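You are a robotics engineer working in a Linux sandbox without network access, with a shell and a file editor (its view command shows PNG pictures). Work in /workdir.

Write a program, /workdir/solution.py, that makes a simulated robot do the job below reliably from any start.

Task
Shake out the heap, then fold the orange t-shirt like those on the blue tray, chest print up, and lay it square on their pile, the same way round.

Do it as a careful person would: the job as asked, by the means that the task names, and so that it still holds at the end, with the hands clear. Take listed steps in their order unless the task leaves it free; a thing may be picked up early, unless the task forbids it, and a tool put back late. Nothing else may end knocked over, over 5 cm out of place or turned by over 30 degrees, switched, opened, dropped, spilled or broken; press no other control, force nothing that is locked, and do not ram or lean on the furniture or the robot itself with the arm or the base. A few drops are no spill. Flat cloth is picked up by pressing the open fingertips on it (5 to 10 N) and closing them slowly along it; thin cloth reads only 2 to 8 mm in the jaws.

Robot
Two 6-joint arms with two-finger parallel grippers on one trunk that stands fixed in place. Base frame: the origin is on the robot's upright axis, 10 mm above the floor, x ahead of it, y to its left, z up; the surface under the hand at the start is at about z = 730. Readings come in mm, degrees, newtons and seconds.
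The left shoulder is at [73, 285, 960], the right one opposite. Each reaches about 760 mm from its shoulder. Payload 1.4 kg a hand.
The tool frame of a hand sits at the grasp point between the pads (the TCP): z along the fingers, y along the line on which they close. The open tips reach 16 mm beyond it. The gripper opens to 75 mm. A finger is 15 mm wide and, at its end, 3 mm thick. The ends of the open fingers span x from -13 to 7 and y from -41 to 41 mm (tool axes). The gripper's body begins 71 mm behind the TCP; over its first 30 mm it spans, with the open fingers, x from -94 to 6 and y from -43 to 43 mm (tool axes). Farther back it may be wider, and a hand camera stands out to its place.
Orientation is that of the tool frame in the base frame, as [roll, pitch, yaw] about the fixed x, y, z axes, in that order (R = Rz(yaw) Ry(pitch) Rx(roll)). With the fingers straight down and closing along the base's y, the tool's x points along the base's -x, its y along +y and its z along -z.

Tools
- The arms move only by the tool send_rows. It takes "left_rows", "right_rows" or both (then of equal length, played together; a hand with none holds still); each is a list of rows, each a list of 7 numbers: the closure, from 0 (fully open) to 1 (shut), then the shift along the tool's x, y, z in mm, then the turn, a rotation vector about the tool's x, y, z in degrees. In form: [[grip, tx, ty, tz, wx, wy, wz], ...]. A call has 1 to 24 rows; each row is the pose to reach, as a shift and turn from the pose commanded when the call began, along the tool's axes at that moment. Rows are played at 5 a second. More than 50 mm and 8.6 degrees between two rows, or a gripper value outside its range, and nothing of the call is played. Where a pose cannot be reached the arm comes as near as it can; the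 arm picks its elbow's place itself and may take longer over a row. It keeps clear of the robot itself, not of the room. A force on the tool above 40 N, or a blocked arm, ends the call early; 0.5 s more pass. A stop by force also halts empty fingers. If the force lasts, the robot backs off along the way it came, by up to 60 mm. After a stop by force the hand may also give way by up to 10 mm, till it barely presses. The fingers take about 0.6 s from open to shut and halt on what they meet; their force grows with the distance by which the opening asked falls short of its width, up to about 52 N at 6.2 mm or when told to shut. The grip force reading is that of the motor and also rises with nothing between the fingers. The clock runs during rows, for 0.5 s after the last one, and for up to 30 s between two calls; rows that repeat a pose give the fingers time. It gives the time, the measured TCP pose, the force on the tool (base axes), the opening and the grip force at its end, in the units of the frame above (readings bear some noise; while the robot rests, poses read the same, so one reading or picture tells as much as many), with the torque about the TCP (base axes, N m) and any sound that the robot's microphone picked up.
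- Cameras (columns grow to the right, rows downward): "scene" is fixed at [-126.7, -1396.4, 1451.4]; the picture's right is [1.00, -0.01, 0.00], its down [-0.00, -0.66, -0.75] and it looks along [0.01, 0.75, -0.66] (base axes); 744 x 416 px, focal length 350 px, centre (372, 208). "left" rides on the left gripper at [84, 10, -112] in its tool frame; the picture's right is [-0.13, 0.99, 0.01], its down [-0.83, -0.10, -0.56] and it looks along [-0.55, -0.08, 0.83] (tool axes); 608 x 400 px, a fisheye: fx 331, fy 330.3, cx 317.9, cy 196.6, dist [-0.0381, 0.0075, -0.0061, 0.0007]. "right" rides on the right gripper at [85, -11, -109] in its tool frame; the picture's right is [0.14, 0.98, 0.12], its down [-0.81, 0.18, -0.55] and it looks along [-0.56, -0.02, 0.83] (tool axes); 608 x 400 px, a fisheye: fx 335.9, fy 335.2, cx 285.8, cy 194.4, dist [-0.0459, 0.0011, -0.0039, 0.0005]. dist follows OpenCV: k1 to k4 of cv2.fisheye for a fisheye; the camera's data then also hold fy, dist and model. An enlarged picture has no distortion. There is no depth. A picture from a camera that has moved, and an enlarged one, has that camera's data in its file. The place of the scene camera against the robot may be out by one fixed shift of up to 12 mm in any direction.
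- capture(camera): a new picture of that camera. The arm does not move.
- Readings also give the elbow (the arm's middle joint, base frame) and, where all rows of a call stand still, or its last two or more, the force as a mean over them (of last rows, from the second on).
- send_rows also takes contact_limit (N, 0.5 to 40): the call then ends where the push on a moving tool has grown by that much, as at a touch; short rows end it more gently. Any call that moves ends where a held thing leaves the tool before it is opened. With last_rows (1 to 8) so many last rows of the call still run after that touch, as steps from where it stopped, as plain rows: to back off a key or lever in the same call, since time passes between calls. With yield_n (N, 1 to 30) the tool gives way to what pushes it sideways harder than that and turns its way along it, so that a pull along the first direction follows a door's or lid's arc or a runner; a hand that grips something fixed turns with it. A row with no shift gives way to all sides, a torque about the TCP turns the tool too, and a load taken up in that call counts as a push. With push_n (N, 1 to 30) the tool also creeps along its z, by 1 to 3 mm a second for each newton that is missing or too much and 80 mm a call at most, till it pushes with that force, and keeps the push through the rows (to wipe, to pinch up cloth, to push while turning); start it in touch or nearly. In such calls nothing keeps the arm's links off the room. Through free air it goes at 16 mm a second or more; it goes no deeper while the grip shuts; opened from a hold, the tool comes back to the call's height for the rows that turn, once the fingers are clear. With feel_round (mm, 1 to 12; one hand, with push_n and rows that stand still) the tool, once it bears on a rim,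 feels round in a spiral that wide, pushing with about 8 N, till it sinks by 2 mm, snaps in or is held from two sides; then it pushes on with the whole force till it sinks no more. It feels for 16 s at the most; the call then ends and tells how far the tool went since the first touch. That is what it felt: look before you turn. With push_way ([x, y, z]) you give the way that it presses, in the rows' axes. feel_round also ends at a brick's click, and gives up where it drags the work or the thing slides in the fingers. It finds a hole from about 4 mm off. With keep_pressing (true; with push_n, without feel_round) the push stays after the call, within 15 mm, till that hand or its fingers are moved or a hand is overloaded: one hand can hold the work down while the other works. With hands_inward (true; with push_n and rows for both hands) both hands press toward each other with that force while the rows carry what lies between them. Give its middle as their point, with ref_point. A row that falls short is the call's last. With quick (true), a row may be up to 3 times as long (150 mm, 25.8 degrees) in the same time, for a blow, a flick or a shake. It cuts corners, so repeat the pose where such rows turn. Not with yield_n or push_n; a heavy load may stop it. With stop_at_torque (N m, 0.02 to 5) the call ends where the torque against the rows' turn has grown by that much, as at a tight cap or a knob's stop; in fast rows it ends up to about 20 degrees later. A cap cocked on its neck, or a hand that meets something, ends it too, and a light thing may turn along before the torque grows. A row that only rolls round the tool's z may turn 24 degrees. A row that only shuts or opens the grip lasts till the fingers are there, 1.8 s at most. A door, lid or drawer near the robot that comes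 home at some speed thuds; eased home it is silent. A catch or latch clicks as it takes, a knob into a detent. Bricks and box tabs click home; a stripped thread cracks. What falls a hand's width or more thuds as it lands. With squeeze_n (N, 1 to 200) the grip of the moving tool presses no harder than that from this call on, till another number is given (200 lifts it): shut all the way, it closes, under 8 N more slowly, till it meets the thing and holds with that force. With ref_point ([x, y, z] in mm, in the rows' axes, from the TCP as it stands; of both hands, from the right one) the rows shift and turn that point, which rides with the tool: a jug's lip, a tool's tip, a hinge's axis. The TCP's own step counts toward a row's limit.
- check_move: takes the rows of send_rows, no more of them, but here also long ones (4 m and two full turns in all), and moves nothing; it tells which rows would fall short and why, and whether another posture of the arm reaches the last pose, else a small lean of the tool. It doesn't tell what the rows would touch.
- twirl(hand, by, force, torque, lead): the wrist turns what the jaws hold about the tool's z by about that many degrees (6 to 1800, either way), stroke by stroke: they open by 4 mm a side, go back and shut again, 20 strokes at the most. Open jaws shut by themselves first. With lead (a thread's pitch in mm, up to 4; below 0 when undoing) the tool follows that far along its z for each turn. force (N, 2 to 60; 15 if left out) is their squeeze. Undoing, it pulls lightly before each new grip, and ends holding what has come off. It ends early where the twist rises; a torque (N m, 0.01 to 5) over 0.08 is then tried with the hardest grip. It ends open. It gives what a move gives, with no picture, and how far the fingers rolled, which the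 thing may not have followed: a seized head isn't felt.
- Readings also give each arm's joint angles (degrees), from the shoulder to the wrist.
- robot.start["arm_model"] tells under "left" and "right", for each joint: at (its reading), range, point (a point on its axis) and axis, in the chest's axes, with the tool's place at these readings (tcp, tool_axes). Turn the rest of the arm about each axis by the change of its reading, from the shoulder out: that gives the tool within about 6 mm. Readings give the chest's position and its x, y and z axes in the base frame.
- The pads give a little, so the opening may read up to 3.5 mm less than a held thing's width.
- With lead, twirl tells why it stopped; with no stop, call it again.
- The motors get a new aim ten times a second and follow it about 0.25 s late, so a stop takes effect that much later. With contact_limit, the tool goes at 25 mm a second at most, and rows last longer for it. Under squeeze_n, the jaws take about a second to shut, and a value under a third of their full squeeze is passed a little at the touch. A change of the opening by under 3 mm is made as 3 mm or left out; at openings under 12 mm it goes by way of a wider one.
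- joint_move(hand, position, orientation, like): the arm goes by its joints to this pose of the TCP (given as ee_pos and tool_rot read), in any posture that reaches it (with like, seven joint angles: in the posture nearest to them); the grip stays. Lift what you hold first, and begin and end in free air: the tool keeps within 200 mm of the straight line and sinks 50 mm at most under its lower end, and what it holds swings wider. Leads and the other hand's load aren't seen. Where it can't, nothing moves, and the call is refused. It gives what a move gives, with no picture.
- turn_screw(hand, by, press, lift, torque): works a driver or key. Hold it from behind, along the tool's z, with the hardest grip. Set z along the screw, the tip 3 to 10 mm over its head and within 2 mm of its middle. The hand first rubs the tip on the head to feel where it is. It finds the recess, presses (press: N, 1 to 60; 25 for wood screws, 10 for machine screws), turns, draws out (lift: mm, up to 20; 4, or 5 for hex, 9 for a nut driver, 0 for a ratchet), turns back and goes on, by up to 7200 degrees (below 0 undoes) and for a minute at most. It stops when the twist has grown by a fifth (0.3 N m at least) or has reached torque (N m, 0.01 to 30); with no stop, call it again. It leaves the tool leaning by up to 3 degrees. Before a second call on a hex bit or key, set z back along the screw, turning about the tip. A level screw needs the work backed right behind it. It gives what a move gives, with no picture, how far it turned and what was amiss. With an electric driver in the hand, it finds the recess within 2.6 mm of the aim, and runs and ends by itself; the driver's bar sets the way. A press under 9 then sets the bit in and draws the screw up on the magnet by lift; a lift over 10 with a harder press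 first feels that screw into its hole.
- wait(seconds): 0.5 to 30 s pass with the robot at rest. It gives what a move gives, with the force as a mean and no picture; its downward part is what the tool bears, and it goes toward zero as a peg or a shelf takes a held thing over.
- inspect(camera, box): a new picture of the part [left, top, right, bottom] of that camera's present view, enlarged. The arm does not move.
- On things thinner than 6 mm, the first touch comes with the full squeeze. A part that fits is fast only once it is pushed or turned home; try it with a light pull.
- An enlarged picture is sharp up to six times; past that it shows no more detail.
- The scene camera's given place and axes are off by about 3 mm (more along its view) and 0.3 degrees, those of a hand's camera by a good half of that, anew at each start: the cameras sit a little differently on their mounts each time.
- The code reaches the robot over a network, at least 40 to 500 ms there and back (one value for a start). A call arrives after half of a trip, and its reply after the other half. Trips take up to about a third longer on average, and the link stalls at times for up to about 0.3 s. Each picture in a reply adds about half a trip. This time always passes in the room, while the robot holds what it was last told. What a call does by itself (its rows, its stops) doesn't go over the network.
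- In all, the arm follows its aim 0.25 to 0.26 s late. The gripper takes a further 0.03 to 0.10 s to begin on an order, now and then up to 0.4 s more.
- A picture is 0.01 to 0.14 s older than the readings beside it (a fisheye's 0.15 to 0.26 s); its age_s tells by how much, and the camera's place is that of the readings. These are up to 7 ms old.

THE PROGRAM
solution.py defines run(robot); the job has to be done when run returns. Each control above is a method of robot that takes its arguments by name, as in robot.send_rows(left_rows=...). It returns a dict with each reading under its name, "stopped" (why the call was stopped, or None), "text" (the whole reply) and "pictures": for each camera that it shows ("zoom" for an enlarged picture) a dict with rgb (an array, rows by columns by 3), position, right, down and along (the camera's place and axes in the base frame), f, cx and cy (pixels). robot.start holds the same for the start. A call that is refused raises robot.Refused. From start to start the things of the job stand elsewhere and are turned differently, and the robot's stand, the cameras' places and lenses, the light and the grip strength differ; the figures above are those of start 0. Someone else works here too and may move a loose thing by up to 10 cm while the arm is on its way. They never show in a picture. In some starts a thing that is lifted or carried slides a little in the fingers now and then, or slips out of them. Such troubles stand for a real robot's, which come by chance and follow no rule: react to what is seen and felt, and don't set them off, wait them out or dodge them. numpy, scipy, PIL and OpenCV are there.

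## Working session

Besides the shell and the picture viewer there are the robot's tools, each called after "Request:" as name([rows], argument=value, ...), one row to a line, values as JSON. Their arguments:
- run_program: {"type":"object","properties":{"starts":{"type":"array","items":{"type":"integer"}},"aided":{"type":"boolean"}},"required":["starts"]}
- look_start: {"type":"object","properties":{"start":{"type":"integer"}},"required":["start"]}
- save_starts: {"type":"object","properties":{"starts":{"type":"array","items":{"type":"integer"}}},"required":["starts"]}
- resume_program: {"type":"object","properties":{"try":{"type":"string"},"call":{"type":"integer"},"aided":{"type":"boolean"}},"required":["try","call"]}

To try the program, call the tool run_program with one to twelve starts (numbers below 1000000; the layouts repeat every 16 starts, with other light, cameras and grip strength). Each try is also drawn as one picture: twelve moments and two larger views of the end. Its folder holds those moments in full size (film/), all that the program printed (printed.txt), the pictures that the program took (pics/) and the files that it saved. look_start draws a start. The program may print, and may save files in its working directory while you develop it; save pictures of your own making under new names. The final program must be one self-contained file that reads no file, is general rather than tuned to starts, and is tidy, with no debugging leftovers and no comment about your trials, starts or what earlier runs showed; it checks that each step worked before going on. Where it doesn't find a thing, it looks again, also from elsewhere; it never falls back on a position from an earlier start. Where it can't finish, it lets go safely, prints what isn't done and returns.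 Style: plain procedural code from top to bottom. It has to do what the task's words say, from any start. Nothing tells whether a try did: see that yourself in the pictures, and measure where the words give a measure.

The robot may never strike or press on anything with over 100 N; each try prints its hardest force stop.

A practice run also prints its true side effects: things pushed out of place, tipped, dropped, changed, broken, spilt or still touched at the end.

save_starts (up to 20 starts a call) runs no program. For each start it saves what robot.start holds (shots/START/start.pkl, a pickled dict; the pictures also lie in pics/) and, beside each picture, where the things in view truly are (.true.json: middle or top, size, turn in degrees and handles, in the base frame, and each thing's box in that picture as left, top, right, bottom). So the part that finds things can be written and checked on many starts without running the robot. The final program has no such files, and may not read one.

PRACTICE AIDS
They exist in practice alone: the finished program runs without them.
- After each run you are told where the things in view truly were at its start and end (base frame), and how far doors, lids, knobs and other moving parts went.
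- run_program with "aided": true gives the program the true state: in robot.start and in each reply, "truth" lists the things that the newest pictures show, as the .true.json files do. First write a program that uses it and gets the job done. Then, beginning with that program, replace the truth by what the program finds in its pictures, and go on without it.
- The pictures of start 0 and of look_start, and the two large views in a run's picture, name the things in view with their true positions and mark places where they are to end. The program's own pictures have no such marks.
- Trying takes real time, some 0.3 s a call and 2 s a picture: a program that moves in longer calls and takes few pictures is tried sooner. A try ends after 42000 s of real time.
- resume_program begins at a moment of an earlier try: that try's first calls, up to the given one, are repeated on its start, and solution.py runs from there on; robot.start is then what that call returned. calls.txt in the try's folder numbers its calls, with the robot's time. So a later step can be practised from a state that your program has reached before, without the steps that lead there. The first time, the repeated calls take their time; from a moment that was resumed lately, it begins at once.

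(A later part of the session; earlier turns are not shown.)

```bash
cd /workdir && cat src/c_hand.py
```

```text
# ---------------------------------------------------------------- looking at the table

OVERVIEW = np.array([[0, 10, 55, 86, side, 95] for side in (-20, 12, 42)], float)
PARKED = np.array([-15.0, -15, 70, 86, 0, 60])


def from_above(rig, views, height):
    """The views joined at this height over the table, and where they all show orange cloth."""
    points = at_height(MAP_POINTS, rig["table_z"] + height)
    rgb, best = np.zeros(MAP_SHAPE + (3,), np.uint8), np.zeros(MAP_SHAPE)
    bare = np.zeros(MAP_SHAPE, bool)
    for view in views:
        cam = true_camera(view, rig["errors"][view["hand"]])
        pixels = project(cam, points)
        free = sample(view["free"], pixels, cv2.INTER_NEAREST) > 0
        picture = sample(cam["rgb"], pixels)
        worth = free * (cam["position"][2] - points[..., 2]) / length(points - cam["position"])
        rgb[worth > best] = picture[worth > best]
        best = np.maximum(best, worth)
        bare |= free & ~grow((orangeness(cv2.blur(picture, (2, 2))) > 0.2) | ~free, 8)
    return rgb, ndimage.binary_fill_holes(orangeness(rgb) > 0.2) & ndimage.binary_fill_holes(~bare & (best > 0))


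def look_at_table(rig):
    """Raises both hands and finds the tray and the loose shirt in their pictures."""
    views = []
    for q in OVERVIEW:
        travel(rig, {"left": np.r_[q * MIRROR, 1], "right": np.r_[q, 1]}, rest=1)
        views += [take_view(rig, hand) for hand in HANDS]
    return read_table(rig, views)


# ---------------------------------------------------------------- handling cloth

def route(*legs):
    """Rows along a start and further corner points, each of these with its longest step in mm."""
    rows = [np.asarray(legs[0], float)]
    for goal, step in legs[1:]:
        rows += list(np.linspace(rows[-1], goal, int(length(goal - rows[-1]).max() / step) + 2)[1:])
    return np.array(rows)


def up(heights):
    return np.asarray(heights, float)[..., None, None] * [0, 0, 1.0]


def on_table(rig, depth, along, height=0.0):
    """Points so far from the table's near edge, along it to the left, and above the cloth on it."""
    points = np.stack(np.broadcast_arrays(rig["room"][0] + np.asarray(depth), along, rig["table_z"] + 3 + np.asarray(height)), -1)
    return points @ turn(2, rig["table_yaw"]).T


def table_coordinates(rig, points):
    return points[..., :2] @ turn(2, rig["table_yaw"])[:2, :2] - [rig["room"][0], 0]


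def way_up(rig, hands, spots):
    """Four rows that lead up from spots near the table, the last ones toward the middle of the arm's reach."""
    if spots[:, 2].min() > rig["table_z"] + 170:
        return np.array([spots] * 4)
    outward = spots[:, :2] - [FOOT[hand][:2] for hand in hands]
    inward = at_height(unit(outward) * np.clip((450 - length(outward)) / 200, -1, 1)[:, None], 0)
    return spots + up([20, 55, 110, 170]) + np.array([0, 0, 10, 30])[:, None, None] * inward


def plan_carry(rig, hands, path, ridges, leans=0.0, held=None, grip_firmness=0.3, firmness=0.06):
    """Attitudes along a path [row, hand, xyz] from the pinch to the release, with the ways there and away.
    The ridges of cloth should run toward the given headings, and the fingers lean by leans (degrees toward x and y)."""
    ends = np.pad(np.arange(len(path)), 4, mode="edge")
    ridges, leans = np.broadcast_to(ridges, path.shape[:2])[ends], np.broadcast_to(leans, path.shape[:2] + (2,))[ends]
    path = np.vstack([way_up(rig, hands, path[0])[::-1], path, way_up(rig, hands, path[-1])])
    weights = np.ones(path.shape) * [firmness, 0.04, 0.03]
    weights[3:5] = [grip_firmness, 0.08, 3.0] if held is None else 1.0
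    outward = heading(path[4] - [FOOT[hand] for hand in hands]) if held is None else held[:, 0]
    offsets = wrap(ridges[0] - outward, 180)
    choices = [[a] if held is not None or abs(a) < 50 else [a, a - 180 * np.sign(a)] for a in offsets]
    plans = []
    for choice in itertools.product(*choices):
        yaws = ridges - ridges[0] + outward + choice
        wish = np.stack([yaws, (leans * direction(yaws)).sum(-1), (leans * direction(yaws + 90)).sum(-1)], -1)
        wish[:5, :, 2] = 0
        if held is not None:
            wish[:5] = held
        plans.append(plan_attitudes(rig, hands, path, wish, weights))
    angles, cost = min(plans, key=lambda plan: plan[1])
    return {"hands": hands, "path": path, "angles": angles, "cost": cost, "room": margins(rig, hands, path, angles).min(-1)}


def follow(rig, plan, rows, closures=1.0, shifts=0.0, forces=0.0):
    """Plays these rows of a plan."""
    path, axes = plan["path"][rows] + shifts, attitude(*np.moveaxis(plan["angles"][rows], -1, 0))
    closures, forces = np.broadcast_to(closures, len(path)), np.broadcast_to(forces, path.shape)
    play(rig, {hand: [np.r_[motor_joints(rig, hand, path[k, i], axes[k, i], forces[k, i]), closures[k]] for k in range(len(path))]
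               for i, hand in enumerate(plan["hands"])})


def travel(rig, goals, rest=0):
    """Takes both arms to their goals through free air, by way of the parked postures where they would meet."""
    parked = {"left": np.r_[PARKED * MIRROR, 1], "right": np.r_[PARKED, 1]}
    goals = {**parked, **goals}
    ways = [[goals], [{**goals, "left": parked["left"]}, goals], [{**goals, "right": parked["right"]}, goals],
            [{**rig["aim"], "left": parked["left"]}, parked, goals], [{**rig["aim"], "right": parked["right"]}, parked, goals]]
    gaps = [min(gaps_between_arms(*(np.linspace(a[hand], b[hand], 12)[1:-1] for hand in HANDS)).min()
                for a, b in zip([rig["aim"]] + way, way)) for way in ways]
    for stop in ways[np.argmax(np.minimum(gaps, 20))]:
        go(rig, stop, rest)


def pinch(rig, plan, opening=50.0, force=7.0, rows=5):
    """Presses the open fingertips on the cloth and closes them along it."""
    if plan["room"][4] < -12:
        raise Trouble("the spot to pinch is out of reach")
    closure = 1 - opening / 75
    travel(rig, {hand: np.r_[motor_joints(rig, hand, plan["path"][0, i], attitude(*plan["angles"][0, i])), closure]
                 for i, hand in enumerate(plan["hands"])})
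    pushes = force * np.r_[0, 0, 0, 0, 0.5, 1, 1 + 0.05 * (-1.0) ** np.arange(rows), 0.9, 0.7]
    closures = np.r_[np.full(5, closure), np.linspace(closure, 0.82, rows), 1, 1, 1]
    follow(rig, plan, [1, 2, 3] + [4] * (rows + 5), closures, forces=up(-pushes))


def let_go(rig, plan, opening=36.0):
    follow(rig, plan, [-5, -5, -5, -4, -3, -2, -1], 1 - opening / 75, up([1, 2, 4, 0, 0, 0, 0]))
```

```bash
cd /workdir && cat src/d_find.py src/d2.py
```

```text
# ---------------------------------------------------------------- recognising the shirt

# Half of the flat shirt's outline in mm, across from its middle and down from the collar's tips.
HALF_OUTLINE = np.array([[0, 14], [68, 0], [84, 24], [186, 72], [350, 193], [263, 302], [213, 288], [205, 420], [200, 665], [0, 665]], float)
NECK, COLLAR, SHOULDER_SEAM, SLEEVE, CUFF, UNDERARM, CHEST_SIDE, WAIST_SIDE, HEM = range(9)
EDGE_WEIGHTS = np.array([0.7, 1, 1, 1, 1.6, 3, 1.3, 0.5, 0.3])


def outline_samples(corners):
    """Points every 10 mm along an outline, their outward normals, and the edges that they lie on."""
    steps = np.diff(corners, axis=0)
    counts = np.maximum(length(steps) // 10, 1).astype(int)
    edges = np.repeat(np.arange(len(steps)), counts)
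    shares = np.concatenate([(np.arange(count) + 0.5) / count for count in counts])
    return corners[edges] + shares[:, None] * steps[edges], unit(steps[edges, ::-1] * [1, -1]), edges


SAMPLES, NORMALS, EDGES = outline_samples(HALF_OUTLINE)


def lookup(image, xy):
    pixels = np.clip(np.round(to_map(xy)).astype(int), 0, np.array(MAP_SHAPE[::-1]) - 1)
    return image[pixels[..., 1], pixels[..., 0]]


def distance_field(mask):
    """For each place its distance outside the mask in mm, and the direction away from the mask."""
    outside, inside = (cv2.distanceTransform(m.astype(np.uint8), cv2.DIST_L2, 0) for m in (~mask, mask))
    distance = cv2.GaussianBlur(outside - inside + mask - 0.5, (0, 0), 1.5) * MAP_MM
    return np.dstack([distance, unit(-np.dstack(np.gradient(distance)))])


def placed(pose, points):
    """Where points of the flat shirt lie. A pose is the collar's place, the heading to the hem, and the side (1 or -1)."""
    pose, points = np.asarray(pose)[..., None, :], np.atleast_2d(points)
    return pose[..., :2] + points[..., 1:] * direction(pose[..., 2]) + points[..., :1] * direction(pose[..., 2] + 90 * pose[..., 3])


def unplaced(pose, xy):
    return (xy - pose[:2]) @ direction(pose[2] + np.array([90 * pose[3], 0])).T


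def matches(field, poses, points, normals, tolerance):
    """How well each point of an outline lies on the silhouette (0 to 1), where it is, and the field there."""
    xy = placed(poses, points)
    there = lookup(field, xy)
    agreement = ((placed(poses, points + normals) - xy) * there[..., 1:]).sum(-1)
    return np.exp(-0.5 * (there[..., 0] / tolerance) ** 2) * np.clip((agreement - 0.55) / 0.3, 0, 1), xy, there


def refine(field, poses, points, normals, weights, tolerances, inertia=0.3):
    """Shifts and turns the poses till the outline lies on the silhouette."""
    poses = np.array(poses, float)
    for tolerance in tolerances:
        match, xy, there = matches(field, poses, points, normals, tolerance)
        pivot = np.average(xy, -2, weights)
        arms = (xy - pivot[..., None, :]) / 150
        J = np.stack([there[..., 1], there[..., 2], arms[..., 0] * there[..., 2] - arms[..., 1] * there[..., 1]], -2)
        weighted = J * (match * weights)[..., None, :]
        step = -np.linalg.solve(weighted @ np.swapaxes(J, -1, -2) + inertia * np.eye(3), weighted @ there[..., :1])[..., 0]
        angle, lever = np.degrees(step[..., 2] / 150), poses[..., :2] - pivot
        poses[..., :2] = pivot + step[..., :2] + length(lever)[..., None] * direction(heading(lever) + angle)
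        poses[..., 2] += angle
    return poses


def find_side(rig, sight):
    """The pose of the side of the shirt whose sleeve shows best in the silhouette, and how well each of its edges shows."""
    field = sight["field"].copy()
    top = grow(map_polygon(rig["table"]), -6)
    field[~top, 1:] = 0
    rim = from_map(max(cv2.findContours(sight["shirt"].astype(np.uint8), cv2.RETR_EXTERNAL, cv2.CHAIN_APPROX_NONE)[0], key=len)[::6, 0])
    turns = np.array([[0, 0, angle, side] for angle in range(0, 360, 8) for side in (1, -1)], float)
    poses = np.vstack([(turns + np.pad(rim[:, None] - placed(turns, HALF_OUTLINE[anchor])[:, 0], [(0, 0), (0, 0), (0, 2)])).reshape(-1, 4)
                       for anchor in (CUFF, CHEST_SIDE)])
    poses = poses[placed(poses, HALF_OUTLINE[CUFF])[:, 0, 0] < np.minimum(rim[:, 0].max() - 150, placed(poses, [0, 250])[:, 0, 0])]
    weights = EDGE_WEIGHTS[EDGES]
    poses = poses[np.argsort(-matches(field, poses, SAMPLES[::2], NORMALS[::2], 14)[0] @ weights[::2])[:300]]
    poses = refine(field, poses, SAMPLES, NORMALS, weights, (20, 15, 12, 10, 8, 8))
    match, xy, there = matches(field, poses, SAMPLES, NORMALS, 9)
    match = np.where(lookup(top, xy), match, 0.7 * (there[..., 0] < lookup(distance_field(top), xy)[..., 0] + 10))
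    best = np.argmax((match - 0.5 * (there[..., 0] > 25) * (match < 0.5) * (EDGES < WAIST_SIDE)) @ weights)
    return poses[best], ndimage.mean(match[best], EDGES, range(len(EDGE_WEIGHTS)))


def locate_tray(rig, views):
    """Brings the tray's corners up to date."""
    rgb = from_above(rig, views, rig["room"][12])[0]
    blueness = np.log(cv2.blur(rgb, (2, 2)) + 6.0) @ [-0.6, -0.4, 1.0]
    region = grow(map_polygon(rig["tray"]), 150) & map_polygon(rig["table"]) & rgb.any(-1) & (orangeness(rgb) < 0.1)
    blue = region & (blueness > np.percentile(blueness[region], [45, 96]).mean()) & grow(orangeness(rgb) > 0.2, 90)
    blue = ndimage.binary_opening(blue, iterations=2)
    hull = cv2.convexHull(MAP_POINTS[blue & largest_blob(grow(blue, 40))].astype(np.float32))[:, 0]
    middle, sides, angle = cv2.minAreaRect(hull)
    corners = np.array([[-1, -1], [1, -1], [1, 1], [-1, 1], [-1, -1]]) * rig["room"][10:12] / 2
    points, normals, _ = outline_samples(corners)
    pose = [*middle, wrap(angle + (0 if sides[0] > sides[1] else 90), 180), 1]
    pose = refine(distance_field(map_polygon(hull)), pose, points, normals, np.ones(len(points)), (20, 10, 6, 4, 4))
    rig["tray"] = placed(pose, corners[:4])


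def read_table(rig, views):
    locate_tray(rig, views)
    rgb, cloth = from_above(rig, views, 5.0)
    shirt = largest_blob(grow(grow(cloth & ~grow(map_polygon(rig["tray"]), -8) & grow(map_polygon(rig["table"]), 15), -4), 4))
    return {"views": views, "rgb": rgb, "shirt": shirt, "field": distance_field(shirt)}


def measure(mask, way):
    """The pose of a folded shirt whose collar points against the heading way, its length, and its two sides every 10 mm."""
    points = MAP_POINTS[mask]
    pose = np.r_[points.mean(0), way, 1]
    for _ in range(4):
        across, down = unplaced(pose, points).T
        top, bottom = np.percentile(down, [0.1, 99.5])
        stations = np.arange(top + 65, max(bottom - 25, top + 120), 10)
        slices = np.digitize(down, stations)
        sides = np.array([extreme(across, slices, range(1, len(stations))) for extreme in (ndimage.minimum, ndimage.maximum)])
        slope, middle = np.polyfit(stations[1:] - 5 - top, sides.mean(0), 1)
        pose = np.r_[placed(pose, [middle, top])[0], pose[2] + np.degrees(slope), 1]
    return {"pose": pose, "length": bottom - top, "sides": sides, "width": np.median(sides[1] - sides[0])}


def find_pile(rig, views, heights=(14.0, 40.0)):
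    low, high = (from_above(rig, views, height)[1] for height in heights)
    mask = largest_blob(grow(grow(low & high & map_polygon(rig["tray"]), -4), 4))
    way = heading(rig["tray"][0] - rig["tray"][3])
    down = MAP_POINTS[mask] @ direction(way)
    return measure(mask, way if (down < down.min() + 25).sum() < (down > down.max() - 25).sum() else way + 180)


def spot_on_shirt(sight, pose, point):
    """Where a point of the flat shirt lies, going by the outline round it."""
    weights = np.exp(-(length(SAMPLES - point) / 130) ** 2)
    return placed(refine(sight["field"], pose, SAMPLES, NORMALS, weights, (14, 10, 8), inertia=1.0), point)[0]


def hem_corner(rig, sight, pose):
    mask = sight["shirt"] & (unplaced(pose, MAP_POINTS)[..., 0] > -120) & grow(map_polygon(rig["table"]), -4)
    return tip_spot(mask, direction(pose[2] + 35 * pose[3]), 26)[0]


def find_print(sight, mask):
    """The pixels of the dark blue print on orange cloth."""
    tint = cv2.GaussianBlur(orangeness(sight["rgb"]), (0, 0), 0.7)
    return grow(mask, -10) & (tint < 0.62 * np.median(tint[mask]))


def tip_spot(mask, way, inset=28.0):
    """A spot just inside the mask's farthest point in a direction, and the heading in which that tip points."""
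    points = MAP_POINTS[mask]
    tip = points[np.argmax(points @ way)]
    out = unit(tip - points[length(points - tip) < 80].mean(0))
    return tip - inset * out, heading(out)


def lobe_spot(rig, mask):
    """The like for the most pointed part of the mask within the right hand's reach."""
    points = MAP_POINTS[mask]
    bulk = ndimage.gaussian_filter(mask * 1.0, 20)[mask] + np.maximum(length(points - FOOT["right"][:2]) - 600, 0) / 50
    tip = points[np.argmin(bulk + ~lookup(grow(map_polygon(rig["table"]), -20), points))]
    out = unit(tip - points[length(points - tip) < 80].mean(0))
    return tip - 25 * out


def flat_shirt_distances():
    """The distance outside the flat shirt's outline for every mm across from its middle and down from 300 mm above it."""
    mask = cv2.fillPoly(np.zeros((1300, 700), np.uint8), [(HALF_OUTLINE + [0, 300]).astype(np.int32)], 1)
    return cv2.distanceTransform(1 - mask, cv2.DIST_L2, 0) - cv2.distanceTransform(mask, cv2.DIST_L2, 0)


FLAT_SHIRT = flat_shirt_distances()
OUTLINE = np.vstack([SAMPLES[::2], SAMPLES[::-2] * [-1, 1]])


def outside_shirt(points, order=1):
    return ndimage.map_coordinates(FLAT_SHIRT, [points[..., 1] + 300, np.abs(points[..., 0])], order=order, mode="nearest")


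def put(pose, points):
    pose, points = np.asarray(pose)[..., None, :], np.atleast_2d(points)
    return pose[..., :2] + points[..., 1:] * direction(pose[..., 2]) + points[..., :1] * direction(pose[..., 2] + 90)


def unput(pose, xy):
    pose = np.asarray(pose)[..., None, :]
    return np.stack([((xy - pose[..., :2]) * direction(pose[..., 2] + angle)).sum(-1) for angle in (90, 0)], -1)


def rim_of(mask):
    return from_map(max(cv2.findContours(mask.astype(np.uint8), cv2.RETR_EXTERNAL, cv2.CHAIN_APPROX_NONE)[0], key=len)[:, 0])


def far_edge(rim):
    """Heading and distance of the long straight edge that faces away from the robot."""
    headings = np.arange(-30.0, 30.1, 1)
    reach = direction(headings) @ rim.T
    offsets = reach.max(1)[:, None] - np.arange(0, 70, 3)
    gaps = reach[:, None] - offsets[..., None]
    i, j = np.unravel_index(np.argmax((np.exp(-(gaps / 9) ** 2) - 0.5 * (gaps > 15)).sum(-1)), offsets.shape)
    return np.array([headings[i], offsets[i, j]])


def beyond(fold, xy):
    return xy @ direction(fold[0]) - fold[1]


def mirrored(fold, xy):
    return xy - 2 * beyond(fold, xy)[..., None] * direction(fold[0])


def folded(fold, xy):
    return xy - 2 * np.maximum(beyond(fold, xy), 0)[..., None] * direction(fold[0])


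def misfits(rig, sight, rim, pose, fold, outline, order=1):
    """How far the silhouette's rim lies from that of a shirt with one fold, and how far this sticks out of the silhouette."""
    halves = [outside_shirt(unput(pose, xy), order) for xy in (rim, mirrored(fold, rim))]
    off_rim = np.maximum(np.minimum(*halves), beyond(fold, rim))
    spots = table_coordinates(rig, folded(fold, put(pose, outline)))
    seen = np.maximum(spots, [8, rig["room"][2] + 8])
    pixels = to_map(on_table(rig, seen[..., 0], seen[..., 1]))
    sticking_out = ndimage.map_coordinates(sight["field"][..., 0], [pixels[..., 1], pixels[..., 0]], order=order, mode="nearest")
    return np.concatenate([off_rim, np.maximum(sticking_out - length(seen - spots), 0)], -1)


def fit_shirt(rig, sight):
    """The pose and the far fold with which the shirt explains the silhouette best, and the share of the rim that they explain."""
    rim = rim_of(sight["shirt"])[::5]
    rim = rim[lookup(grow(map_polygon(rig["table"]), -8), rim)]
    fold = far_edge(rim)
    along = rim @ direction(fold[0] + 90)
    turns, depths, shifts = (grid.ravel() for grid in np.meshgrid(fold[0] + np.arange(90, 271, 7.5), np.arange(-200, 241, 20), np.arange(-140, 141, 20)))
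    middles = np.outer(fold[1] - depths, direction(fold[0])) + np.outer((along.min() + along.max()) / 2 + shifts, direction(fold[0] + 90))
    poses = np.c_[middles - 320 * direction(turns), turns]
    costs = np.log1p((misfits(rig, sight, rim[::4], poses, fold, OUTLINE[::3], 0) / 20) ** 2).sum(-1)
    fits = []
    for _ in range(6):
        start = poses[np.argmin(costs)]
        costs[length((poses - start) * [1, 1, 5]) < 90] = np.inf
        fits.append(optimize.least_squares(lambda x: misfits(rig, sight, rim, x[:3], x[3:], OUTLINE), np.r_[start, fold],
                                           x_scale=[5, 5, 1, 1, 5], loss="cauchy", f_scale=10, max_nfev=25, diff_step=1e-4))
    fits.sort(key=lambda fit: fit.cost)
    return fits
```

```bash
cd /workdir && cat src/e_unfold.py src/f_fold.py
```

```text
# ---------------------------------------------------------------- shaking out

def left_end(rig):
    """How far to the left the shirt may lie."""
    return min(table_coordinates(rig, rig["tray"])[:, 1].min() - 25, 120)


def shake_with_one_hand(rig, spot):
    """Lifts the shirt clear of the table by one spot, shakes it and lays it down lengthwise."""
    spot = at_height(spot, rig["table_z"] + 3)[None]
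    top = 1570 - rig["table_z"]
    first, last = np.array([[55.0, -560]]), np.array([[360.0, left_end(rig) - 20]])
    while length(on_table(rig, *last[0]) - FOOT["right"]) > 735:
        last -= [8, 3]
    high, low, touching, down = (on_table(rig, *(first + share * (last - first)).T, height)
                                 for share, height in ((0, top), (0, top - 125), (0.2, 590), (1, 25)))
    path = route(spot, (spot + up(60), 70), (at_height(0.6 * spot + 0.4 * high, spot[:, 2] + 330), 120), (low - up(150), 110), (high, 70),
                 (low, 130), (high, 130), (low, 130), (touching, 60), (down, 100))
    ridges = heading(path - FOOT["right"]) - np.interp(path[..., 2], [1000, 1500], [0, 80])
    plan = plan_carry(rig, ["right"], path, ridges, grip_firmness=0.06)
    pinch(rig, plan)
    follow(rig, plan, slice(5, -4))
    let_go(rig, plan)


def abreast(rig, depth, height, span, shift=0.0):
    """Places for the left and the right hand, side by side over the free part of the table."""
    return on_table(rig, depth, left_end(rig) - max(335, span / 2 + 15) + shift + np.array([span, -span]) / 2, height)


def swing(start, goal, shares):
    """Rows for two hands that turn the line between them rather than shorten it."""
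    shares = np.asarray(shares)[:, None]
    a, b = start[0] - start[1], goal[0] - goal[1]
    spans = length(a[:2]) + shares * (length(b[:2]) - length(a[:2]))
    lines = np.c_[direction(heading(a) + shares[:, 0] * wrap(heading(b) - heading(a))) * spans, a[2] + shares * (b[2] - a[2])]
    middles = start.mean(0) + shares * (goal.mean(0) - start.mean(0))
    return np.stack([middles + lines / 2, middles - lines / 2], 1)


def lift_and_stretch(rig, spots, ridges, raised=0.0, expected=600.0):
    """Lifts the shirt by two spots and parts the hands till it is taut; returns the plan and the hands' distance."""
    spots = at_height(spots, rig["table_z"] + 3)
    span = min(length(spots[0] - spots[1]), 720)
    path = swing(spots, abreast(rig, 90, 0, span), [0, 0, 0.1, 0.25, 0.45, 0.65, 0.85, 1])
    path = path + np.array([0, 0.1, 0.27, 0.45, 0.63, 0.8, 0.92, 1])[:, None, None] * at_height(np.zeros((2, 2)), 580 + raised)
    lines = np.unwrap(heading(path[:, 0] - path[:, 1]), period=360)[:, None]
    plan = plan_carry(rig, HANDS, path, lines + wrap(ridges - lines[0], 180) * np.linspace(1, 0, len(path))[:, None], grip_firmness=0.1)
    pinch(rig, plan)
    follow(rig, plan, slice(5, -4))
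    while span < 900:
        span = max(span + 80, min(expected + 40, span + 140))
        plan = plan_carry(rig, HANDS, np.array([abreast(rig, 90, 580 + raised, span - less) for less in (80, 40, 0)]), lines[-1], held=plan["angles"][-5])
        follow(rig, plan, [5, 6])
        reached = length((fingertips(rig, "left") - fingertips(rig, "right"))[:2])
        if span - reached > 30:
            break
    return plan, reached - 12


def shake_and_lay(rig, plan, span, raised=0.0, shift=0.0):
    """Shakes the hanging shirt and lays it down, moving away from the robot. A raised hand then folds its corner back."""
    depth = LAY_DEPTH
    while length(abreast(rig, depth, 0, span, shift) - FEET).max() > (LAY_REACH if np.any(raised) else 685):
        depth -= 5
    near = NEAR - abreast(rig, 0, 0, span)[:, 0].min()
    way = [(near + share * (90 - near), height) for share, height in SHAKE]
    way += [(near + share * (depth - near), height) for share, height in LAY]
    path = [abreast(rig, x, height + raised, span, shift) for x, height in way]
    if np.any(raised):
        path += [abreast(rig, depth - back * raised, 28 + rise * raised, span, shift) for back, rise in ((0.6, 0.7), (1.3, 0.3), (FOLD_BACK, -0.1))]
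    plan = plan_carry(rig, HANDS, np.array(path), rig["table_yaw"] + 90, held=plan["angles"][-5])
    follow(rig, plan, slice(4, -4))
    let_go(rig, plan)


def shake_by_ends(rig, sight):
    """Shakes the shirt out by the two ends that it lies with."""
    way = direction(rig["table_yaw"] + 63)
    spots, ridges = zip(*(tip_spot(sight["shirt"] & grow(map_polygon(rig["table"]), -5), sign * way) for sign in (1, -1)))
    shake_and_lay(rig, *lift_and_stretch(rig, np.array(spots), np.array(ridges)))


def shake_by_side(rig, shoulder, corner):
    """Shakes the shirt out by a shoulder and the hem corner below it, and lays it on its other face with that side folded in."""
    order = 1 if shoulder[1] > corner[1] else -1
    spots, raised = np.array([shoulder, corner])[::order], np.array([0, 45.0])[::order]
    shake_and_lay(rig, *lift_and_stretch(rig, spots, heading(corner - shoulder), raised, 570), raised, -25 * order)


LAY_DEPTH, LAY_REACH, FOLD_BACK, NEAR = 480, 755, 1.6, 200
SHAKE = ((1, 580), (0.95, 500), (0.8, 610), (0.5, 500), (0.25, 600), (0.1, 580), (0, 565), (0, 545), (0, 520))
LAY = ((0, 490), (0, 450), (0, 400), (0, 340), (0, 280), (0.03, 220), (0.12, 160), (0.26, 110), (0.42, 70), (0.58, 45), (0.74, 30), (0.88, 28), (0.97, 28), (1, 28))


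# ---------------------------------------------------------------- folding

SHOULDER_GRIP = np.array([142.0, 72.0])
SLEEVE_GRIP = np.array([322.0, 196.0])
SIDE_FOLD = (136.0, 126.0)


def carry(rig, path, ridges, leans=0.0, **how):
    """Pinches the cloth with both hands at the path's first row and lets go at its last."""
    plan = plan_carry(rig, HANDS, path, ridges, leans)
    pinch(rig, plan, **how)
    follow(rig, plan, slice(5, -4))
    let_go(rig, plan)


def fold_near_side(rig, sight, pose):
    """Turns the near sleeve and hem corner over onto the shirt's back."""
    candidates = np.array([spot_on_shirt(sight, pose, SLEEVE_GRIP - shift * np.array([0.8, 0.6])) for shift in range(0, 90, 8)])
    sleeve = candidates[np.argmax(np.minimum(table_coordinates(rig, candidates)[:, 0], 26))]
    grips = unplaced(pose, np.array([sleeve, hem_corner(rig, sight, pose)]))
    lines = np.interp(grips[:, 1], [60, 665], SIDE_FOLD)
    radii = grips[:, 0] - lines
    path = [at_height(placed(pose, grips), rig["table_z"] + 3)]
    for out, rise in ((0.93, 0.2), (0.75, 0.5), (0.45, 0.8), (0.1, 0.97), (-0.2, 0.92), (-0.5, 0.72), (-0.75, 0.45), (-0.92, 0.2), (-1, 0.03)):
        xy = placed(pose, np.c_[lines + out * radii, grips[:, 1] + [0, 5]])
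        path.append(at_height(xy, rig["table_z"] + 22 + rise * (radii - 10)))
    order = 1 if path[0][0, 1] > path[0][1, 1] else -1
    leans = np.linspace(0, 45, len(path))[:, None, None] * direction(pose[2] + 90 * pose[3])
    carry(rig, np.array(path)[:, ::order], pose[2], leans, opening=44)


def pull_nearer(rig, strip):
    """Draws the lengthwise folded shirt by its near side to the table's edge."""
    pose = strip["pose"]
    near = int(direction(pose[2] + 90)[0] < 0)
    across = strip["sides"][near, [2, -3]] + 22 * (1 - 2 * near)
    spots = at_height(placed(pose, np.c_[across, [90, strip["length"] - 50]]), rig["table_z"] + 4)
    spots = spots[np.argsort(-spots[:, 1])]
    along = min(table_coordinates(rig, spots.mean(0))[1], -275 - 5 * rig["table_yaw"]) + np.array([0.5, -0.5]) * (length(spots[0] - spots[1]) + 4)
    depth = max(32, 290 - on_table(rig, 0, -100)[0])
    path = route(spots, (spots + up(12), 20), (on_table(rig, depth, along, 14), 55))
    carry(rig, path, pose[2], opening=44)


def fold_in_half(rig, strip):
    """Draws the left end up till the right end is within both hands' reach, and lays it on that."""
    pose, total = strip["pose"], strip["length"]
    by_collar = direction(pose[2])[1] < 0
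    inset = 62 if by_collar else 24
    across = strip["sides"][:, 0 if by_collar else -1] + [24, -24]
    spots = at_height(placed(pose, np.c_[across, [inset if by_collar else total - inset] * 2]), rig["table_z"] + 4)
    spots = spots[np.argsort(spots[:, 0])]
    ahead = at_height(direction(pose[2]) * (-1 if by_collar else 1), 0)
    goal = -total / 2
    while length((spots[1 if by_collar else 0] + goal * ahead - FOOT["left"])[:2]) > 630:
        goal += 5
    free, tail = total - inset, goal - 45
    lying = free + FRICTION * 280 - np.sqrt((FRICTION * 280) ** 2 + 280 ** 2 + 2 * FRICTION * 280 * free)
    top = tail + lying + FRICTION * lying * np.arccosh(1 + 280 / (FRICTION * lying))
    radius = (free - 45) / 2
    way = list(route((0, 0), (np.array([0, 25]), 30), (np.array([0.3 * top, 150]), 65), (np.array([top, 280]), 50))) + [(top, 280)]
    way += [((top + goal + radius) / 2, 280)]
    way += [(goal + radius * (1 - out), 28 + rise * (radius - 28)) for out, rise in ((0, 0.98), (0.2, 0.88), (0.45, 0.7), (0.68, 0.48), (0.86, 0.26), (0.97, 0.08), (1, 0))]
    path = np.array([spots + shift * ahead + up(height) for shift, height in way])
    leans = np.linspace(-20, 40, len(path))[:, None, None] * ahead[:2]
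    carry(rig, path, pose[2] + 90, leans, opening=48)


FRICTION = 0.5


def collar_grips(packet, width):
    return placed(packet["pose"], [[25 - width / 2, 62], [width / 2 - 25, 62]])


def tray_way(rig, pile):
    """Rows (x, y, heading) for a point of the tray's right rim that bring the pile's right side within the right hand's reach."""
    middle, yaw = rig["tray"].mean(0), heading(rig["tray"][3] - rig["tray"][0])
    pose = np.r_[middle, yaw, 1]
    grip = np.array([3 - rig["room"][10] / 2, 90])
    while length(placed(pose, grip)[0] - FOOT["left"][:2]) > 560:
        grip[1] -= 10
    corners = unplaced(pose, placed(pile["pose"], [[across, down] for across in (-108, 108) for down in (60, pile["length"])]))
    corners, rows = corners[corners[:, 0] < 0], []
    for _ in range(30):
        rows.append(np.r_[placed(pose, grip)[0], pose[2]])
        if length(placed(pose, corners) - FOOT["right"][:2]).max() < 735:
            break
        lever, pull = rows[-1][:2] - pose[:2], 6 * unit(FOOT["right"][:2] - rows[-1][:2])
        pose += [*pull, np.degrees((lever[0] * pull[1] - lever[1] * pull[0]) / 140 ** 2), 0]
    return np.array(rows)


def slide_tray(rig, rows):
    """Takes the tray's rim with the left hand and slides it along the rows."""
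    path = at_height(rows[:, None], rig["table_z"] + 6)
    plan = plan_carry(rig, ["left"], path, rows[:, 2:], grip_firmness=2.0, firmness=2.0)
    plan["angles"][:, :, 1:] = plan["angles"][np.argmax(np.abs(plan["angles"][4:-4, 0, 1])) + 4, :, 1:] * [1, 0]
    pinch(rig, plan, opening=26, force=2, rows=1)
    follow(rig, plan, slice(5, -4))
    let_go(rig, plan, 22)


def lay_on_pile(rig, packet, pile, face_up):
    """Hangs the folded shirt by its shoulders and lays it on the pile, fold first."""
    spots = at_height(collar_grips(packet, packet["sides"][1, 0] - packet["sides"][0, 0]), rig["table_z"] + 5)[::1 if face_up else -1]
    goals = at_height(collar_grips(pile, length(spots[0] - spots[1]) + 50), rig["table_z"] + 42)
    back, ahead = (at_height(direction(thing["pose"][2]), 0) for thing in (packet, pile))
    hang = packet["length"] - 62
    path = [spots + share * hang * back + up(rise * hang) for share, rise in ((0, 0), (0.02, 0.12), (0.15, 0.38), (0.35, 0.65), (0.55, 0.9), (0.7, 1.15))]
    above = goals + (hang + 15) * ahead
    path += list(swing(path[-1], above + up(hang + 50), (1 - np.cos(np.linspace(0, np.pi, 11)[1:])) / 2))
    path += [above + up(hang + 50)] * 2
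    path += [goals + share * (hang + 15) * ahead + up(30 + rise * (hang - 30))
             for share, rise in ((1, 1.08), (0.97, 0.93), (0.85, 0.78), (0.68, 0.62), (0.5, 0.46), (0.32, 0.3), (0.16, 0.16), (0.05, 0.06), (0, 0))]
    path = np.array(path)
    lines = np.unwrap(heading(path[:, 0] - path[:, 1]), period=360)[:, None]
    carry(rig, path, lines, opening=52, force=9)
```

```bash
cd /workdir && cat src/g_main.py src/dev.py; cat build.sh; ls; ls sim runs
```

```text
# ---------------------------------------------------------------- the job

def shake_out(rig):
    """Shakes the shirt out till it lies on its front with its far side folded in; returns the sight and its pose."""
    last = None
    for count in range(9):
        sight = look_at_table(rig)
        way = direction(rig["table_yaw"] + 63)
        pose, shows = find_side(rig, sight) if last in ("ends", "side") else (None, np.zeros(9))
        note("STATE", last, pose, shows * 100, np.ptp(MAP_POINTS[sight["shirt"]] @ way), find_print(sight, sight["shirt"]).sum())
        if last == "side" and (count > 5 or shows[[NECK, SHOULDER_SEAM, CHEST_SIDE, WAIST_SIDE]].mean() > 0.5 and find_print(sight, sight["shirt"]).sum() < 100):
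            return sight, pose
        try:
            if np.average(shows[EDGES], weights=EDGE_WEIGHTS[EDGES]) > 0.55:
                last = "side"
                shake_by_side(rig, spot_on_shirt(sight, pose, SHOULDER_GRIP), hem_corner(rig, sight, pose))
            elif last == "one" and np.ptp(MAP_POINTS[sight["shirt"]] @ way) > (600 if count < 2 else 520):
                last = "ends"
                shake_by_ends(rig, sight)
            else:
                spot = tip_spot(sight["shirt"] & grow(map_polygon(rig["table"]), -5), -way)[0] if last == "one" else lobe_spot(rig, sight["shirt"])
                last = "one"
                shake_with_one_hand(rig, spot)
        except Trouble as trouble:
            note("TROUBLE", trouble)
            last = None
            put_down(rig)
    raise Trouble("the shirt did not come to lie flat")


def put_down(rig):
    """Lowers what the hands hold onto the free part of the table, and lets go."""
    holding = [hand for hand in HANDS if rig["aim"][hand][6] > 0.9 and rig["reply"][hand + "_grip_width"] > 0.8]
    if holding and max(fingertips(rig, hand)[2] for hand in holding) > rig["table_z"] + 120:
        for height in (330, 110):
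            spots = dict(zip(HANDS, on_table(rig, 190, np.array([-20, -340]), height)))
            go(rig, {hand: np.r_[motor_joints(rig, hand, spots[hand], attitude(0, 20)), hand in holding] for hand in HANDS})
    go(rig, {hand: np.r_[rig["aim"][hand][:6], 0.4] for hand in HANDS}, rest=2)
    go(rig, {hand: rig["aim"][hand] - [0, 15 * (fingertips(rig, hand)[2] < rig["table_z"] + 200), 0, 0, 0, 0, 0] for hand in HANDS})


def run(robot):
    rig = new_rig(robot)
    n = which_start(robot)
    globals().update(VARIANTS.get(n, {}))
    survey(rig)
    keep("rig", rig)
    job(rig)


def job(rig):
    packet = None
    try:
        sight, pose = shake_out(rig)
        fold_near_side(rig, sight, pose)
        pull_nearer(rig, measure(look_at_table(rig)["shirt"], pose[2]))
        strip = measure(look_at_table(rig)["shirt"], pose[2])
        fold_in_half(rig, strip)
        sight = look_at_table(rig)
        packet = measure(sight["shirt"], 90)
    except Exception:
        note(traceback.format_exc())
        put_down(rig)
        sight = look_at_table(rig)
    try:
        rows = tray_way(rig, find_pile(rig, sight["views"]))
        note("TRAY", rows[0], rows[-1], rig["tray"].mean(0), heading(rig["tray"][3] - rig["tray"][0]))
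        if len(rows) > 1:
            slide_tray(rig, rows)
            sight = look_at_table(rig)
            note("TRAY", rig["tray"].mean(0), heading(rig["tray"][3] - rig["tray"][0]))
        if packet:
            lay_on_pile(rig, measure(sight["shirt"], 90), find_pile(rig, sight["views"]), direction(pose[2])[1] < 0)
            look_at_table(rig)
        if len(rows) > 1:
            slide_tray(rig, rows[::-1])
            look_at_table(rig)
            note("TRAY", rig["tray"].mean(0), heading(rig["tray"][3] - rig["tray"][0]))
    except Exception:
        note(traceback.format_exc())


LAY_B = dict(NEAR=205,LAY=((0,490),(0,455),(0.02,420),(0.1,385),(0.24,340),(0.4,280),(0.56,210),(0.72,135),(0.86,70),(0.96,36),(1,28)))
VARIANTS = {1: dict(LAY_B, FOLD_BACK=2.6), 3: dict(FOLD_BACK=2.6, SIDE_FOLD=(136, 105)), 4: dict(LAY_B, FOLD_BACK=2.1, SIDE_FOLD=(136, 115)), 9: dict(FOLD_BACK=2.1, SIDE_FOLD=(136, 115)), 6: LAY_B}


import pickle, time, os, traceback
np.set_printoptions(precision=1, suppress=True, linewidth=200)
LOG = []


def note(*a):
    with open("log.txt", "a") as f:
        print(*a, file=f)


def pack(o):
    if isinstance(o, dict):
        return {k: 0 if k == "field" else (("png", cv2.imencode(".png", v.astype(np.uint8))[1], v.dtype) if k in ("rgb", "free", "shirt", "cloth") else pack(v)) for k, v in o.items() if k not in ("robot", "log", "bare")}
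    if isinstance(o, list):
        return [pack(v) for v in o]
    return o


def keep(tag, o):
    pickle.dump(pack(o), open(f"k{len(LOG):02d}_{tag}.pkl", "wb"))
    LOG.append(tag)


class Spy:
    def __init__(s, robot):
        s.r, s.start, s.Refused, s.truth, s.t0, s.clock = robot, robot.start, robot.Refused, {}, time.time(), robot.start.get("clock", 0)

    def __getattr__(s, name):
        def call(**kw):
            t = time.time()
            r = getattr(s.r, name)(**kw)
            seen = set()
            for thing in r.get("truth") or []:
                n = thing["name"] + ("2" if thing["name"] in seen else "")
                seen.add(n)
                s.truth[n] = thing
            if name in ("send_rows", "wait"):
                n = max([len(kw.get(h + "_rows", [])) for h in HANDS])
                note(f"[{r['clock']:.1f} +{r['clock'] - s.clock:.1f} w{time.time() - t:.0f}/{time.time() - s.t0:.0f}] {name} n{n} {'Q' if kw.get('quick') else ''}", r["stopped"] or "",
                     *[f"{h[0]}: {np.array(r[h + '_ee_pos'])} F{np.array(r[h + '_ft_force'])} g{r[h + '_grip_width']}/{r[h + '_grasp_force']}" for h in HANDS if h + "_rows" in kw])
                extra = [l for l in r["text"].splitlines() if not l.startswith(("left", "right", "clock", "chest", "truth"))]
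                if extra:
                    note("    TEXT", " | ".join(extra)[:600])
                s.clock = r["clock"]
            return r
        return call


def new_rig(robot):
    rig = {"robot": Spy(robot), "reply": robot.start}
    rig["aim"] = {hand: np.r_[read_joints(rig, hand), 1 - robot.start[hand + "_grip_width"] / 75] for hand in HANDS}
    SCENE.append(robot.start["pictures"].get("scene"))
    return rig


def which_start(robot):
    for n in range(16):
        if np.allclose(pickle.load(open(f"/workdir/shots/{n}/start.pkl", "rb"))["left_ee_pos"], robot.start["left_ee_pos"], atol=0.6):
            return n


def look_at_table(rig):
    views, zooms = [], []
    for k, q in enumerate(OVERVIEW):
        travel(rig, {"left": np.r_[q * MIRROR, 1], "right": np.r_[q, 1]}, rest=1)
        views += [take_view(rig, hand) for hand in HANDS]
        zooms += [take_view(rig, hand, [150, 0, 450, 300]) for hand in HANDS]
    side = scene_zoom(rig, (480, -130, 760), 520)
    sight = read_table(rig, views)
    keep("look", dict(sight, field=0, zooms=zooms, side=side, tray=rig["tray"], truth=dict(rig["robot"].truth)))
    note("LOOK", len(LOG) - 1)
    return sight


def scene_zoom(rig, at, radius):
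    cam = SCENE[0]
    (u, v), r = project(cam, np.array(at, float)), radius * cam["f"] / length(np.array(at) - cam["position"])
    h, w = cam["rgb"].shape[:2]
    try:
        return rig["robot"].inspect(camera="scene", box=[int(max(u - r, 0)), int(max(v - r * 0.7, 0)), int(min(u + r, w)), int(min(v + r * 0.7, h))])["pictures"]["zoom"]
    except Exception as e:
        note("zoom", e)


def snap(rig, tag, cams=()):
    tips = np.array([fingertips(rig, h) for h in HANDS])
    pics = [scene_zoom(rig, tips.mean(0) - [0, 0, (tips[:, 2].mean() - rig["table_z"]) / 2], 450)] + [rig["robot"].capture(camera=c)["pictures"][c] for c in cams]
    keep("snap_" + tag, dict(pics=pics, truth=dict(rig["robot"].truth), tips=tips))
    note("SNAP", len(LOG) - 1, tag, tips.ravel())


SCENE = []
plain_plan_carry, plain_let_go, plain_follow = plan_carry, let_go, follow


def plan_carry(*a, **k):
    p = plain_plan_carry(*a, **k)
    if len(p["path"]) > 11:
        note("PLAN", traceback.extract_stack()[-3].name, len(p["path"]), round(p["cost"]), p["room"].min().round(), p["room"].argmin(), p["path"][4].ravel(), p["angles"][4].ravel(), p["path"][-5].ravel(), p["angles"][-5].ravel())
    return p


def let_go(rig, plan, *a):
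    if len(plan["hands"]) == 2 or plan["hands"][0] == "left":
        snap(rig, "down", plan["hands"])
    plain_let_go(rig, plan, *a)


def follow(rig, plan, rows, *a, **k):
    stop = {"lay_on_pile": 21, "fold_in_half": len(plan["path"]) - 12}.get(traceback.extract_stack()[-3].name)
    if stop and rows == slice(5, -4):
        plain_follow(rig, plan, slice(5, stop))
        snap(rig, "up", HANDS)
        rows = slice(stop, -4)
    plain_follow(rig, plan, rows, *a, **k)


plain_shake_and_lay = shake_and_lay


def shake_and_lay(rig, *a):
    snap(rig, "taut", HANDS)
    plain_shake_and_lay(rig, *a)
#!/bin/bash
# build.sh parts... -> solution.py
cd /workdir; cat "$@" > solution.py; python3 -m py_compile solution.py
__pycache__
a.log
b.log
build.sh
chain.py
ctl
ed.py
fake.py
hires.py
lk.py
mont.py
old
pics
q.py
runs
shots
show.py
sim
sn.py
solution.py
src
start0
t3.py
t4.py
t5.py
t6.py
t7.py
t8.py
t9.py
tf.py
top.log
v
vw.py
runs:
003_start0
004_start1
004_start10
004_start11
004_start12
004_start2
004_start3
004_start4
004_start5
004_start6
004_start7
004_start8
004_start9
005_start0
005_start1
006_start0
006_start1
006_start2
006_start4
006_start6
006_start7
007_start4
008_start0
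008_start1
008_start3
008_start4
008_start6
008_start9
009_start4
010_start9

sim:
bot.py
cat.py
cloth.py
data
f1.py
f2.py
g1.py
g2.py
heaps
jit.py
l1.py
m1.py
t1.py
t2.py
t3.py
tj.py
two.sh
u1.py
u2.py
```

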